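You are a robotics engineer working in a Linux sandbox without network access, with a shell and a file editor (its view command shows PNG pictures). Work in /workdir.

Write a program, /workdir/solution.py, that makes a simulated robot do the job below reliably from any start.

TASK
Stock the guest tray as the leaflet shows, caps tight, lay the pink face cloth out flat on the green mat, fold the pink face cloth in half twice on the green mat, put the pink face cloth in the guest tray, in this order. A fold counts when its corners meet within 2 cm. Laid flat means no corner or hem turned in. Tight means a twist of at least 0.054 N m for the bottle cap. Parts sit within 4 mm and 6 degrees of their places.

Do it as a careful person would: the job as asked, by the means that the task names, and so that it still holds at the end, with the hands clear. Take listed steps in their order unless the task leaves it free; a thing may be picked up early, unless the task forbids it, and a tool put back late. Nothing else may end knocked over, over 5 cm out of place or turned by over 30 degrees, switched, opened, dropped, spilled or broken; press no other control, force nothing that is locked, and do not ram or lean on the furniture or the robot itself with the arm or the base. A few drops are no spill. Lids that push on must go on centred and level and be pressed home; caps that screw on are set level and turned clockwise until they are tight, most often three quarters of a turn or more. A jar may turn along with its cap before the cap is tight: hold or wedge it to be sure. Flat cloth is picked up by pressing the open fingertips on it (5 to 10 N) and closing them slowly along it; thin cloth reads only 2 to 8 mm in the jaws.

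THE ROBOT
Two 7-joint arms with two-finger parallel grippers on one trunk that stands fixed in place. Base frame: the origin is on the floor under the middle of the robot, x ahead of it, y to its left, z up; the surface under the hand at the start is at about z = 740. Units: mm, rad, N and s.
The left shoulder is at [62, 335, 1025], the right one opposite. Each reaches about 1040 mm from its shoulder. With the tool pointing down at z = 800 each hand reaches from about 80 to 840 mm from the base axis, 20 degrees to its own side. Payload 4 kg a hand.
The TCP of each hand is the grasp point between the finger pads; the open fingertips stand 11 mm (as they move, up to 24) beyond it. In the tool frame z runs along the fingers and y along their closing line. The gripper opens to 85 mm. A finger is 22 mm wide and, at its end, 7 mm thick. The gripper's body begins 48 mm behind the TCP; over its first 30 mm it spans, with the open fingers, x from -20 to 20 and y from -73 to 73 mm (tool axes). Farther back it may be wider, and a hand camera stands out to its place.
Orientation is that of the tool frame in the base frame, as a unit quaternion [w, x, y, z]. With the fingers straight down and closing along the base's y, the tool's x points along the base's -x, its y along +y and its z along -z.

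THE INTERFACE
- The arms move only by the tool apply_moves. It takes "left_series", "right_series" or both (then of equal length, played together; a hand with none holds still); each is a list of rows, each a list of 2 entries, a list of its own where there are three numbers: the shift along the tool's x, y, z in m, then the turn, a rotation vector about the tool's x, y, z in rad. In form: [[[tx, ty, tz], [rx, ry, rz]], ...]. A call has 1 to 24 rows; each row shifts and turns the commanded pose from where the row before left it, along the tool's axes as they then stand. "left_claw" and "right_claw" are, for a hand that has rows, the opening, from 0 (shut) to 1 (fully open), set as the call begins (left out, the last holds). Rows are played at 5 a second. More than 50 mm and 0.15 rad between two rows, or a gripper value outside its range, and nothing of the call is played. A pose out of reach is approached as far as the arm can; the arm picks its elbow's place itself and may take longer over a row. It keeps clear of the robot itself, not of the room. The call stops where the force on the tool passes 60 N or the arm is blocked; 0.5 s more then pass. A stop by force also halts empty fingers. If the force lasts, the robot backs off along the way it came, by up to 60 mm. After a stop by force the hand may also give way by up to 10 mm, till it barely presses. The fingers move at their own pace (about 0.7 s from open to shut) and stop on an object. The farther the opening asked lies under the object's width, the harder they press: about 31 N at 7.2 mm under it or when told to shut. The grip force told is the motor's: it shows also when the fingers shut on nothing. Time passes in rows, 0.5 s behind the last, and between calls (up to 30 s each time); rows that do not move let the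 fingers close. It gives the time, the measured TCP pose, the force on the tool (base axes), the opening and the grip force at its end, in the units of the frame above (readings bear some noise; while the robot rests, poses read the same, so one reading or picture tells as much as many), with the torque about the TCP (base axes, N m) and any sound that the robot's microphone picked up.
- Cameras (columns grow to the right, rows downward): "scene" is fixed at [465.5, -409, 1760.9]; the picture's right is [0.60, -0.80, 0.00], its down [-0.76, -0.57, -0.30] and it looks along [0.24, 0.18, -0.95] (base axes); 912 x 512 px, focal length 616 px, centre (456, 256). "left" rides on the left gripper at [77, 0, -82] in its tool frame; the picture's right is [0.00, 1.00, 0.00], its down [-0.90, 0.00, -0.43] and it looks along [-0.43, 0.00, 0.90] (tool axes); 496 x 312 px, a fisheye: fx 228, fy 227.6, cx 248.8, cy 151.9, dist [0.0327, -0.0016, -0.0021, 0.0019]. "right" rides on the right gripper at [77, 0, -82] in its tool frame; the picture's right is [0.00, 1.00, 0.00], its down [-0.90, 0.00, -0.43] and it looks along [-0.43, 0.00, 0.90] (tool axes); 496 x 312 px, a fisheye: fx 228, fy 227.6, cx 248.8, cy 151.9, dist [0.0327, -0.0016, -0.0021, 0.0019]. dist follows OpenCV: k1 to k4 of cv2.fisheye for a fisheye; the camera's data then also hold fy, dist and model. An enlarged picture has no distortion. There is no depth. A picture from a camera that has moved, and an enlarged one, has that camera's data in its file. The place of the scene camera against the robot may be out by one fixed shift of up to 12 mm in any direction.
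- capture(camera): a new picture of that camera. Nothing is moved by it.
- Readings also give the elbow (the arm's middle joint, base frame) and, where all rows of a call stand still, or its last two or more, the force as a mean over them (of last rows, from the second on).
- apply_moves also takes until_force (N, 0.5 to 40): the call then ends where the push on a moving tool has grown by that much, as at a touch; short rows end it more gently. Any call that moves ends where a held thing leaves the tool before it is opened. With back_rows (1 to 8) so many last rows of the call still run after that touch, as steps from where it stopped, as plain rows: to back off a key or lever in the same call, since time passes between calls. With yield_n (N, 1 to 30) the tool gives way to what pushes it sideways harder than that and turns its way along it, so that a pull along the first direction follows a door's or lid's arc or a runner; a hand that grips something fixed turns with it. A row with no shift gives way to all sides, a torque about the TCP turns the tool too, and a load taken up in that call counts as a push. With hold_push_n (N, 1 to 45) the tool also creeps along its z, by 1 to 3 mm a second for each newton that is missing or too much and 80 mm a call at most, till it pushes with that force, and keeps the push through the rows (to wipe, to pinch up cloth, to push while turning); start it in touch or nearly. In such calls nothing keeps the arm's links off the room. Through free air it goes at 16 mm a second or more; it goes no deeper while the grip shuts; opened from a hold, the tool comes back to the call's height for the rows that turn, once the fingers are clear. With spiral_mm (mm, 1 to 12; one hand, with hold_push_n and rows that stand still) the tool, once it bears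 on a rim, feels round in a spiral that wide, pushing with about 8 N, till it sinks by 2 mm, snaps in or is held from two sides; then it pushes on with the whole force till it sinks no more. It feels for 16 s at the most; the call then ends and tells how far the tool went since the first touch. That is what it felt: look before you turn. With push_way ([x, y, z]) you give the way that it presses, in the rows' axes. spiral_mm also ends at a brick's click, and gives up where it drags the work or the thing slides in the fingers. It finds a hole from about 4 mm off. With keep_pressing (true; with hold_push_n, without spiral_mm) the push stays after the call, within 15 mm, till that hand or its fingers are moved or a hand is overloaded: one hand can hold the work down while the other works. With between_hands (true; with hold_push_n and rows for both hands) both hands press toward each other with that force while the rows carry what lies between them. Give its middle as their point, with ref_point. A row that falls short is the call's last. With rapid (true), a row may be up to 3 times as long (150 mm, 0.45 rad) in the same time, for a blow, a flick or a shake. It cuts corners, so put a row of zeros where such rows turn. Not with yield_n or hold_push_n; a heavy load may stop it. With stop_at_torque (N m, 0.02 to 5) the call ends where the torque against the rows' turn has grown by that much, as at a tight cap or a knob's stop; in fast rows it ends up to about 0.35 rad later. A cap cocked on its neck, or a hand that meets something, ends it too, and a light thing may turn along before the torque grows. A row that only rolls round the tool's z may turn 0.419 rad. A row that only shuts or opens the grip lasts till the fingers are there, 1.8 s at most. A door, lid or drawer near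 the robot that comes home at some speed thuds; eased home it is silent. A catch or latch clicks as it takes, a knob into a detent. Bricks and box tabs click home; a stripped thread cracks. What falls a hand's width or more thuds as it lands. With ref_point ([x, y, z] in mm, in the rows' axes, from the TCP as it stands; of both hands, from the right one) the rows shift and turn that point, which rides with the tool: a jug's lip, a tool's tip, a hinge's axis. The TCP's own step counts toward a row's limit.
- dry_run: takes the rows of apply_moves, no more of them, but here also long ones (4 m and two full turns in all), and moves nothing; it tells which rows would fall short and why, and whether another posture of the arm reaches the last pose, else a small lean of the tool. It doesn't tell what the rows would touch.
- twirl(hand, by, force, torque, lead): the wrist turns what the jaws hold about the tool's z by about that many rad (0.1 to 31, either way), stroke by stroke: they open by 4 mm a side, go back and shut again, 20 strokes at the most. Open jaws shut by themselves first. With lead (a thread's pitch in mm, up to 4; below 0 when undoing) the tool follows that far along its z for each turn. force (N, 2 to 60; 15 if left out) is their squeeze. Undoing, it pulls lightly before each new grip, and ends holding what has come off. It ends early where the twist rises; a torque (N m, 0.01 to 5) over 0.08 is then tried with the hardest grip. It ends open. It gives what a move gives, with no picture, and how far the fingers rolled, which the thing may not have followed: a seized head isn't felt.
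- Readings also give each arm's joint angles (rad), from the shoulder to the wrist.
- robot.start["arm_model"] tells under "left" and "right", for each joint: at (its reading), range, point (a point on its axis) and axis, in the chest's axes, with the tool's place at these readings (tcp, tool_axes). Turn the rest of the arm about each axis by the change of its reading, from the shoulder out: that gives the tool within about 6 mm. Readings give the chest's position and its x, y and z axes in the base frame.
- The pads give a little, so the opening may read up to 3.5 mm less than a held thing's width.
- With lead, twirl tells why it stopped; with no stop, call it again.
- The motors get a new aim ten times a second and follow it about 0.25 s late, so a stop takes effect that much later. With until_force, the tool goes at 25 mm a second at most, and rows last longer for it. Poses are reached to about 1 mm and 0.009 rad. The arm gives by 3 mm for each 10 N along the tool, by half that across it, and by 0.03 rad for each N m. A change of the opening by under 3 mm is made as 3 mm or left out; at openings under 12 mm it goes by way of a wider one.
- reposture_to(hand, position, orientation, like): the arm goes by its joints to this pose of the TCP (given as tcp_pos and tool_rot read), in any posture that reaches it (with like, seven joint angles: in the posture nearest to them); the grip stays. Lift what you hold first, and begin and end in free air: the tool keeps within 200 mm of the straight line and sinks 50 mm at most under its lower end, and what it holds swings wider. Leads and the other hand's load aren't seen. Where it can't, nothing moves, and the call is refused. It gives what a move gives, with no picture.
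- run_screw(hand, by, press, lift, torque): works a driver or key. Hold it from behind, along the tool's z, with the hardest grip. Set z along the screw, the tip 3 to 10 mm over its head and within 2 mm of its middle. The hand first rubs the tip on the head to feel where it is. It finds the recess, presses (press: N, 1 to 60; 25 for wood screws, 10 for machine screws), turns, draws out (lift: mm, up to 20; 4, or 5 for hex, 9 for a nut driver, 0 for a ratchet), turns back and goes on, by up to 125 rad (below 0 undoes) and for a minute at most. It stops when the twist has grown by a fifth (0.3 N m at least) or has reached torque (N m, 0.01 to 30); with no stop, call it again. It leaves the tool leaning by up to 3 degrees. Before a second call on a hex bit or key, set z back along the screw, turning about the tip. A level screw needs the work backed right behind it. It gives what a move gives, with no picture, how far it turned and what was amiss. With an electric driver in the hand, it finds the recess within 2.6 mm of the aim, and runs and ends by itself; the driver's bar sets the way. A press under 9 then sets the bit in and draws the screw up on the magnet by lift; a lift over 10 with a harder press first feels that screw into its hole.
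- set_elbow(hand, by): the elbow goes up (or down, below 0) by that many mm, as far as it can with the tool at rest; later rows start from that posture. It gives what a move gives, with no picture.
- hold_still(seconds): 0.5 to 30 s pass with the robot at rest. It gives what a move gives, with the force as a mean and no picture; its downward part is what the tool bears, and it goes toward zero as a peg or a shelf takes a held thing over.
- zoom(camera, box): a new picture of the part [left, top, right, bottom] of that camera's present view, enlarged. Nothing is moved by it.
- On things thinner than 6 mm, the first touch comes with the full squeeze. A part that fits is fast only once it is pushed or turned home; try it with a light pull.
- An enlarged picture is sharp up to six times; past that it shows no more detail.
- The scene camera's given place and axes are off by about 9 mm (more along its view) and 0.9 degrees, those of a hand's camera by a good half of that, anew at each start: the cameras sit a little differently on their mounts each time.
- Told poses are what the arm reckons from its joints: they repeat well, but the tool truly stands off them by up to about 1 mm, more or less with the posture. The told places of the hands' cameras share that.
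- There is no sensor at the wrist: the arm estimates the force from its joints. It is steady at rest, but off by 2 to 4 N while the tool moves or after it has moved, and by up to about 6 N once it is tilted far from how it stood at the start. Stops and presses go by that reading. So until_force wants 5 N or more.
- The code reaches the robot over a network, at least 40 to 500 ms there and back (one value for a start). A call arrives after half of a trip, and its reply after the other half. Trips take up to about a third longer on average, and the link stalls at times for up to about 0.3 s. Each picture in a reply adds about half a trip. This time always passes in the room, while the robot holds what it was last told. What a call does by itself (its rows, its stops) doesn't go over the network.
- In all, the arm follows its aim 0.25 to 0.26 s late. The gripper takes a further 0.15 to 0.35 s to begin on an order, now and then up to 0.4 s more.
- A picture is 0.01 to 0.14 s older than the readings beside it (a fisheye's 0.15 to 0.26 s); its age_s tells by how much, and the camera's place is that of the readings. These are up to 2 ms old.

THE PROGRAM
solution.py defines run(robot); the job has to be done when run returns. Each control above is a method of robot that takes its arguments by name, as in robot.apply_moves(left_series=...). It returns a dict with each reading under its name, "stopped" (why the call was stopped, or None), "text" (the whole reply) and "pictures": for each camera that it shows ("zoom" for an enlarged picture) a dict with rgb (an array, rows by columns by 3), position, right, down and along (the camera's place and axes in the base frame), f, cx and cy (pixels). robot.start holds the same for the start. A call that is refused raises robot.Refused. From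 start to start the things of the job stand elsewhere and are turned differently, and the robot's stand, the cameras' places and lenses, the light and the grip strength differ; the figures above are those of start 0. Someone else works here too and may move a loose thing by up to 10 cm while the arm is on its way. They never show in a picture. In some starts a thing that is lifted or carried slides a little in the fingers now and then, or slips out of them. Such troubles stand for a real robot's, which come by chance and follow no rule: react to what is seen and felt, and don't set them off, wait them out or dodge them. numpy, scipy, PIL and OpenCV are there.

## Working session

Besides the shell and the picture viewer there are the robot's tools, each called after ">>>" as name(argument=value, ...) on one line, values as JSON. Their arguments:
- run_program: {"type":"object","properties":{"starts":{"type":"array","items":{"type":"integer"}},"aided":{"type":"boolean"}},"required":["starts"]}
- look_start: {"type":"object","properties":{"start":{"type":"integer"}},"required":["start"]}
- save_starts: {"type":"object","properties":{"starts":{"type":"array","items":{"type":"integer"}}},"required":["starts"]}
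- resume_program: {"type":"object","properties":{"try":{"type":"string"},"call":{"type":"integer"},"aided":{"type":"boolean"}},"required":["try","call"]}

Start 0 reads:
clock: 0.0
left_tcp_pos: [459.4, 24.0, 983.1]
left_tool_rot: [0.0, 0.0, 1.0, 0.0]
left_force: [0.0, 0.0, 0.0]
left_torque: [0.0, 0.0, 0.0]
left_gripper_width: 85.2
left_grip_force: 0.0
left_joint angles: [0.482, 0.529, -0.279, 1.375, 0.147, 1.258, 2.37]
left_elbow: [249.9, 236.8, 1389.1]
right_tcp_pos: [433.4, -452.2, 984.8]
right_tool_rot: [0.0, -0.001, 1.0, 0.001]
right_force: [0.0, 0.0, 0.0]
right_torque: [0.0, 0.0, 0.0]
right_gripper_width: 85.2
right_grip_force: 0.1
right_joint angles: [0.417, 0.363, 1.002, 1.78, -0.332, 1.182, -2.456]
right_elbow: [205.1, -274.9, 1416.1]
chest position: [-0.1, -0.0, 1025.0]
chest axes: [[1.0, -0.0002, 0.0], [0.0002, 1.0, 0.0], [0.0, 0.0, 1.0]]
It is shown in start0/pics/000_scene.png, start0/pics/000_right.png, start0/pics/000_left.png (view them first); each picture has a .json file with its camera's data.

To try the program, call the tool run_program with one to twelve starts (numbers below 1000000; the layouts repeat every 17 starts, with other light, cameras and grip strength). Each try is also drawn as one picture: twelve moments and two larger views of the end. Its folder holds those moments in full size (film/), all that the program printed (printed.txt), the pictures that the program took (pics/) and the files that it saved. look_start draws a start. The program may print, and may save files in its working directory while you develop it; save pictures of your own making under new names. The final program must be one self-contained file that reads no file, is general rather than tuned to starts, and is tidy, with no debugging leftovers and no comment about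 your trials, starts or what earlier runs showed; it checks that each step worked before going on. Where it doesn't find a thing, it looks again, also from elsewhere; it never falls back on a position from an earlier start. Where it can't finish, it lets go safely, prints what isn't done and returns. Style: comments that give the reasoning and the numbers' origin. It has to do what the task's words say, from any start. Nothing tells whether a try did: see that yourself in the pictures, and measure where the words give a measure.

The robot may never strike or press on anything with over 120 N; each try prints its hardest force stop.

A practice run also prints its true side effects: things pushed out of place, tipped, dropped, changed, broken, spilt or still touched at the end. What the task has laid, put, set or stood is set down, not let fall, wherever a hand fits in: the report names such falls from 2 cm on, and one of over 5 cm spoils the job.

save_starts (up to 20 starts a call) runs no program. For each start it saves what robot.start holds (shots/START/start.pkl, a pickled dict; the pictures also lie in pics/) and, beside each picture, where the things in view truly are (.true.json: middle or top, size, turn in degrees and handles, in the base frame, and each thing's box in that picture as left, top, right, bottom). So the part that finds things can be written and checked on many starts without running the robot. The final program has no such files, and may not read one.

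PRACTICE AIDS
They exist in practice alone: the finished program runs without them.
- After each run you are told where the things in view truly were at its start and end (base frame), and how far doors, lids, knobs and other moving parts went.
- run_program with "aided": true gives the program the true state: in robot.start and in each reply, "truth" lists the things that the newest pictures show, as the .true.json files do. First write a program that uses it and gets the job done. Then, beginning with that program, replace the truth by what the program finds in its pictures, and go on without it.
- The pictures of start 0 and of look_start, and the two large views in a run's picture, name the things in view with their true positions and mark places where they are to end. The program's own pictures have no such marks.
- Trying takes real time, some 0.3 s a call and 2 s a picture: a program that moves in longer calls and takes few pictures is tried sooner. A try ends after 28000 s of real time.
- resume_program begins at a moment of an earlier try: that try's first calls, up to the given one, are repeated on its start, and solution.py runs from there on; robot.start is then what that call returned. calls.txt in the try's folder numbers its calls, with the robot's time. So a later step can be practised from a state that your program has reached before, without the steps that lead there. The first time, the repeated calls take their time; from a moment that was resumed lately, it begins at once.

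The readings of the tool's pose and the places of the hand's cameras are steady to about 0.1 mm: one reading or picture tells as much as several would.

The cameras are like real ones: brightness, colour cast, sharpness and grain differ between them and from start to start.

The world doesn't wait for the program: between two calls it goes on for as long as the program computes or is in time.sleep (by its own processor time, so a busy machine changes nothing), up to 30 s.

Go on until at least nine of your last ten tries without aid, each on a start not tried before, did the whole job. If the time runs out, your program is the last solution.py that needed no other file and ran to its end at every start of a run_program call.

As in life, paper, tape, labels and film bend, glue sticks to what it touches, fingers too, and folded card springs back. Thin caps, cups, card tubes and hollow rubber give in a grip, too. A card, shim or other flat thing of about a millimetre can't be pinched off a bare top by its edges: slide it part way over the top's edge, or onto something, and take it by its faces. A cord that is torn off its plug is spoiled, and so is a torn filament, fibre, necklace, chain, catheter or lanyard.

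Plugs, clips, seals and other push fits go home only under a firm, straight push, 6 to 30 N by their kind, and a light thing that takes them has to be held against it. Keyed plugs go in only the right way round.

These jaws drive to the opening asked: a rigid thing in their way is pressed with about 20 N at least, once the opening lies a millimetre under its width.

```bash
cd /workdir; ls -laR . | head -50; cat start0/pics/*.json; nproc; free -g; python3 -c "import cv2, scipy, numpy, sys; print(cv2.__version__, scipy.__version__, numpy.__version__, sys.version)"; pip list 2>/dev/null
```

```text
.:
total 16
drwxr-xr-x  4 agent agent 4096 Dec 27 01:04 .
drwxr-xr-x 22 root  root  4096 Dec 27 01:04 ..
drwxr-xr-x  2 agent agent 4096 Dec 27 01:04 pics
drwxr-xr-x  3 agent agent 4096 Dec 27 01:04 start0

./pics:
total 8
drwxr-xr-x 2 agent agent 4096 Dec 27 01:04 .
drwxr-xr-x 4 agent agent 4096 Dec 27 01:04 ..

./start0:
total 12
drwxr-xr-x 3 agent agent 4096 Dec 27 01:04 .
drwxr-xr-x 4 agent agent 4096 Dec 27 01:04 ..
drwxr-xr-x 2 agent agent 4096 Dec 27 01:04 pics

./start0/pics:
total 1028
drwxr-xr-x 2 agent agent   4096 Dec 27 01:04 .
drwxr-xr-x 3 agent agent   4096 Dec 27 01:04 ..
-rw-r--r-- 1 agent agent    271 Jan  1  1970 000_left.json
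-rw-r--r-- 1 agent agent 209970 Jan  1  1970 000_left.png
-rw-r--r-- 1 agent agent    271 Jan  1  1970 000_right.json
-rw-r--r-- 1 agent agent 208236 Jan  1  1970 000_right.png
-rw-r--r-- 1 agent agent    194 Jan  1  1970 000_scene.json
-rw-r--r-- 1 agent agent 609123 Jan  1  1970 000_scene.png
{"position": [382.8, 23.7, 1063.9], "right": [-0.0002, 1.0, -0.0004], "down": [0.9024, 0.0003, 0.4309], "along": [0.4309, -0.0003, -0.9024], "f": 228.0, "cx": 248.8, "cy": 151.9, "fy": 227.6, "dist": [0.0327, -0.0016, -0.0021, 0.0019], "model": "fisheye", "age_s": 0.214}{"position": [356.0, -452.8, 1067.4], "right": [-0.0016, 1.0, 0.0013], "down": [0.9024, 0.0009, 0.4308], "along": [0.4308, 0.0019, -0.9024], "f": 228.0, "cx": 248.8, "cy": 151.9, "fy": 227.6, "dist": [0.0327, -0.0016, -0.0021, 0.0019], "model": "fisheye", "age_s": 0.244}{"position": [465.5, -409.0, 1760.9], "right": [0.5978, -0.8017, 0.0], "down": [-0.764, -0.5697, -0.3029], "along": [0.2428, 0.181, -0.953], "f": 615.6, "cx": 456.0, "cy": 256.0, "age_s": 0.055}2
               total        used        free      shared  buff/cache   available
Mem:               3           0           3           0           0           3
Swap:              0           0           0
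4.12.0 1.16.1 2.3.5 3.13.15 (main, Aug  5 2026, 12:25:43) [GCC 15.3.0]
```

View /workdir/start0/pics/000_scene.png

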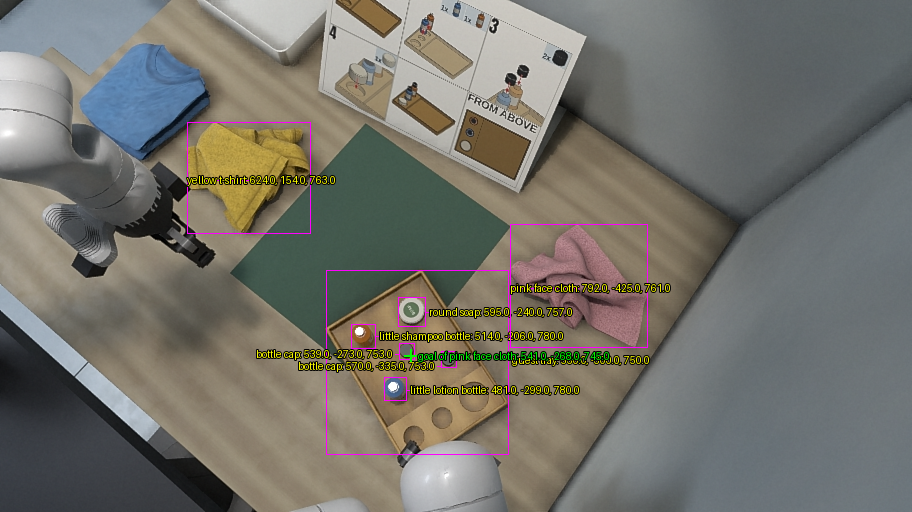

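View /workdir/start0/pics/000_right.png

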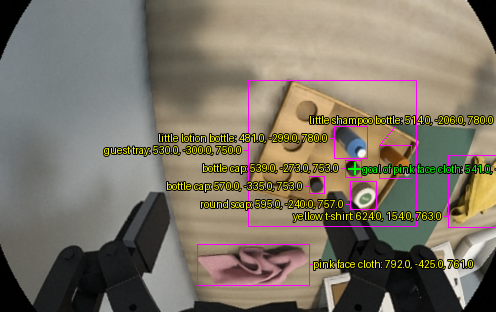

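View /workdir/start0/pics/000_left.png

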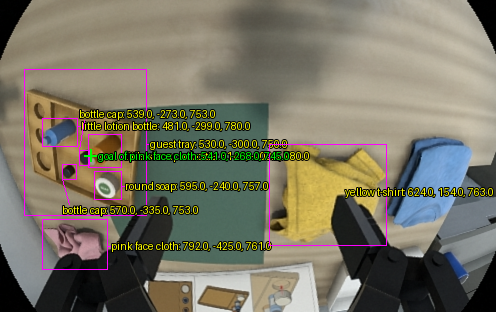

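>>> save_starts(starts=[0,1,2,3,4,5,6,7,8,9,10,11,12,13,14,15,16])

```text
shots/0: start.pkl, pics/000_scene.true.json, pics/000_right.true.json, pics/000_left.true.json
shots/1: start.pkl, pics/000_scene.true.json, pics/000_right.true.json, pics/000_left.true.json
shots/2: start.pkl, pics/000_scene.true.json, pics/000_right.true.json, pics/000_left.true.json
shots/3: start.pkl, pics/000_scene.true.json, pics/000_right.true.json, pics/000_left.true.json
shots/4: start.pkl, pics/000_scene.true.json, pics/000_right.true.json, pics/000_left.true.json
shots/5: start.pkl, pics/000_scene.true.json, pics/000_right.true.json, pics/000_left.true.json
shots/6: start.pkl, pics/000_scene.true.json, pics/000_right.true.json, pics/000_left.true.json
shots/7: start.pkl, pics/000_scene.true.json, pics/000_right.true.json, pics/000_left.true.json
shots/8: start.pkl, pics/000_scene.true.json, pics/000_right.true.json, pics/000_left.true.json
shots/9: start.pkl, pics/000_scene.true.json, pics/000_right.true.json, pics/000_left.true.json
shots/10: start.pkl, pics/000_scene.true.json, pics/000_right.true.json, pics/000_left.true.json
shots/11: start.pkl, pics/000_scene.true.json, pics/000_right.true.json, pics/000_left.true.json
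shots/12: start.pkl, pics/000_scene.true.json, pics/000_right.true.json, pics/000_left.true.json
shots/13: start.pkl, pics/000_scene.true.json, pics/000_right.true.json, pics/000_left.true.json
shots/14: start.pkl, pics/000_scene.true.json, pics/000_right.true.json, pics/000_left.true.json
shots/15: start.pkl, pics/000_scene.true.json, pics/000_right.true.json, pics/000_left.true.json
shots/16: start.pkl, pics/000_scene.true.json, pics/000_right.true.json, pics/000_left.true.json
```

```bash
cd /workdir; ls shots/0 shots/0/pics; cat shots/0/pics/000_scene.true.json; python3 -c "
import pickle
s=pickle.load(open('shots/0/start.pkl','rb'))
for k,v in s.items():
    if k=='pictures':
        for c,p in v.items(): print(c,{a:(b.shape if hasattr(b,'shape') else b) for a,b in p.items()})
    else: print(k,v)
"
python3 -c "
from PIL import Image
for g in range(3):
    ims=[Image.open(f'shots/{i}/pics/000_scene.png') for i in range(g*6,min(17,g*6+6))]
    W=Image.new('RGB',(912*2,512*3))
    for k,im in enumerate(ims): W.paste(im,((k%2)*912,(k//2)*512))
    W.save(f'/tmp/m{g}.png')
"
```

```text
shots/0:
pics
start.pkl

shots/0/pics:
000_left.json
000_left.png
000_left.true.json
000_right.json
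000_right.png
000_right.true.json
000_scene.json
000_scene.png
000_scene.true.json
{"time_s": 0.0, "things": [{"name": "guest tray", "centre": [530.0, -300.0, 750.0], "size": [260.0, 186.0, 20.0], "yaw": 70.0, "tilt": 0, "foot_top_z": [740.0, 760.0], "box": [326, 270, 508, 454]}, {"name": "little shampoo bottle", "centre": [514.0, -206.0, 780.0], "size": [30.0, 30.0, 70.0], "yaw": 70.0, "tilt": 0, "foot_top_z": [745.0, 815.0], "box": [351, 324, 375, 348]}, {"name": "little lotion bottle", "centre": [481.0, -299.0, 780.0], "size": [30.0, 30.0, 70.0], "yaw": 70.0, "tilt": 0, "foot_top_z": [745.0, 815.0], "box": [384, 377, 406, 400]}, {"name": "round soap", "centre": [595.0, -240.0, 757.0], "size": [44.0, 44.0, 24.0], "yaw": 70.0, "tilt": 0, "foot_top_z": [745.0, 769.0], "box": [398, 297, 425, 326]}, {"name": "bottle cap", "centre": [539.0, -273.0, 753.0], "size": [23.0, 23.0, 17.0], "yaw": 70.0, "tilt": 0, "foot_top_z": [745.0, 762.0], "box": [399, 343, 414, 359]}, {"name": "bottle cap", "centre": [570.0, -335.0, 753.0], "size": [23.0, 23.0, 17.0], "yaw": 70.0, "tilt": 0, "foot_top_z": [745.0, 762.0], "box": [441, 351, 456, 367]}, {"name": "pink face cloth", "centre": [792.0, -425.0, 761.0], "corners": [[892.0, -370.0, 744.0], [751.0, -328.0, 766.0], [773.0, -565.0, 743.0], [825.0, -546.0, 745.0]], "top_z": 798.0, "own_corners": [[814.0, -353.0, 744.0], [739.0, -418.0, 743.0], [773.0, -565.0, 743.0], [892.0, -370.0, 744.0]], "lies_open": 0.33, "box": [510, 224, 647, 347]}, {"name": "green mat", "top": [640.0, -115.0, 740.0], "size": [330.0, 360.0], "yaw": -90.0}, {"name": "guest tray inside", "top": [541.0, -268.0, 745.0], "size": [178.0, 172.0], "yaw": 70.0}, {"name": "yellow t-shirt", "centre": [624.0, 154.0, 763.0], "corners": [[729.0, 148.0, 742.0], [583.0, 268.0, 745.0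], [526.0, 78.0, 754.0], [680.0, 55.0, 763.0]], "top_z": 800.0, "own_corners": [[535.0, 135.0, 742.0], [605.0, 76.0, 755.0], [679.0, 67.0, 751.0], [589.0, 256.0, 741.0]], "lies_open": 0.24, "neck": [731.0, 122.0, 754.0], "box": [187, 122, 310, 233]}]}stopped None
text clock: 0.0
left_tcp_pos: [459.4, 24.0, 983.1]
left_tool_rot: [0.0, 0.0, 1.0, 0.0]
left_force: [0.0, 0.0, 0.0]
left_torque: [0.0, 0.0, 0.0]
left_gripper_width: 85.2
left_grip_force: 0.0
left_joint angles: [0.482, 0.529, -0.279, 1.375, 0.147, 1.258, 2.37]
left_elbow: [249.9, 236.8, 1389.1]
right_tcp_pos: [433.4, -452.2, 984.8]
right_tool_rot: [0.0, -0.001, 1.0, 0.001]
right_force: [0.0, 0.0, 0.0]
right_torque: [0.0, 0.0, 0.0]
right_gripper_width: 85.2
right_grip_force: 0.1
right_joint angles: [0.417, 0.363, 1.002, 1.78, -0.332, 1.182, -2.456]
right_elbow: [205.1, -274.9, 1416.1]
chest position: [-0.1, -0.0, 1025.0]
chest axes: [[1.0, -0.0002, 0.0], [0.0002, 1.0, 0.0], [0.0, 0.0, 1.0]]
clock 0.0
left_tcp_pos [459.4, 24.0, 983.1]
left_tool_rot [0.0, 0.0, 1.0, 0.0]
left_force [0.0, 0.0, 0.0]
left_torque [0.0, 0.0, 0.0]
left_gripper_width 85.2
left_grip_force 0.0
left_joint angles [0.482, 0.529, -0.279, 1.375, 0.147, 1.258, 2.37]
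left_elbow [249.9, 236.8, 1389.1]
right_tcp_pos [433.4, -452.2, 984.8]
right_tool_rot [0.0, -0.001, 1.0, 0.001]
right_force [0.0, 0.0, 0.0]
right_torque [0.0, 0.0, 0.0]
right_gripper_width 85.2
right_grip_force 0.1
right_joint angles [0.417, 0.363, 1.002, 1.78, -0.332, 1.182, -2.456]
right_elbow [205.1, -274.9, 1416.1]
chest position [-0.1, -0.0, 1025.0]
chest axes [[1.0, -0.0002, 0.0], [0.0002, 1.0, 0.0], [0.0, 0.0, 1.0]]
scene {'position': (3,), 'right': (3,), 'down': (3,), 'along': (3,), 'f': 615.6, 'cx': 456.0, 'cy': 256.0, 'age_s': 0.055, 'rgb': (512, 912, 3)}
right {'position': (3,), 'right': (3,), 'down': (3,), 'along': (3,), 'f': 228.0, 'cx': 248.8, 'cy': 151.9, 'fy': 227.6, 'dist': (4,), 'model': 'fisheye', 'age_s': 0.244, 'rgb': (312, 496, 3)}
left {'position': (3,), 'right': (3,), 'down': (3,), 'along': (3,), 'f': 228.0, 'cx': 248.8, 'cy': 151.9, 'fy': 227.6, 'dist': (4,), 'model': 'fisheye', 'age_s': 0.214, 'rgb': (312, 496, 3)}
arm_model {'left': {'at': [0.48189, 0.52936, -0.27995, 1.37584, 0.14731, 1.25751, 2.37103], 'range': [[-3.05433, 3.05433], [-2.19911, 2.19911], [-3.05433, 3.05433], [0.03491, 2.53073], [-3.05433, 3.05433], [-2.04204, 2.04204], [-3.05433, 3.05433]], 'point': [[60.0, 330.0, -128.4], [62.5, 334.8, 0.0], [159.6, 291.2, 181.6], [249.5, 237.2, 364.1], [387.6, 94.4, 300.6], [459.7, 24.0, 267.9], [459.5, 24.0, 100.4]], 'axis': [[0.0, 0.0, -1.0], [0.4634, 0.8861, 0.0], [0.4475, -0.234, 0.8631], [0.6567, 0.7411, -0.1395], [0.6822, -0.6627, -0.3089], [0.6968, 0.7173, 0.0001], [-0.0004, 0.0006, -1.0]], 'slides': [False, False, False, False, False, False, False], 'tcp': [459.4, 24.1, -41.6], 'tool_axes': [[-1.0, 0.0003, 0.0004], [0.0003, 1.0, 0.0006], [-0.0004, 0.0006, -1.0]]}, 'right': {'at': [0.41783, 0.36373, 1.00234, 1.77989, -0.33231, 1.18124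, -2.4562], 'range': [[-3.05433, 3.05433], [-2.19911, 2.19911], [-3.05433, 3.05433], [0.03491, 2.53073], [-3.05433, 3.05433], [-2.04204, 2.04204], [-3.05433, 3.05433]], 'point': [[60.0, -330.0, -128.4], [62.2, -334.9, 0.0], [133.2, -310.4, 196.6], [204.8, -274.8, 391.3], [357.4, -391.3, 309.9], [433.4, -453.0, 269.5], [433.5, -452.5, 102.1]], 'axis': [[0.0, 0.0, 1.0], [-0.4058, 0.914, 0.0], [-0.3252, -0.1444, -0.9346], [0.5014, 0.8116, -0.2998], [-0.7168, 0.5837, 0.3813], [0.632, 0.775, 0.0018], [0.0001, -0.0024, 1.0]], 'slides': [False, False, False, False, False, False, False], 'tcp': [433.5, -452.1, -40.0], 'tool_axes': [[-1.0, -0.0012, 0.0001], [-0.0012, 1.0, 0.0024], [-0.0001, 0.0024, -1.0]]}}
```

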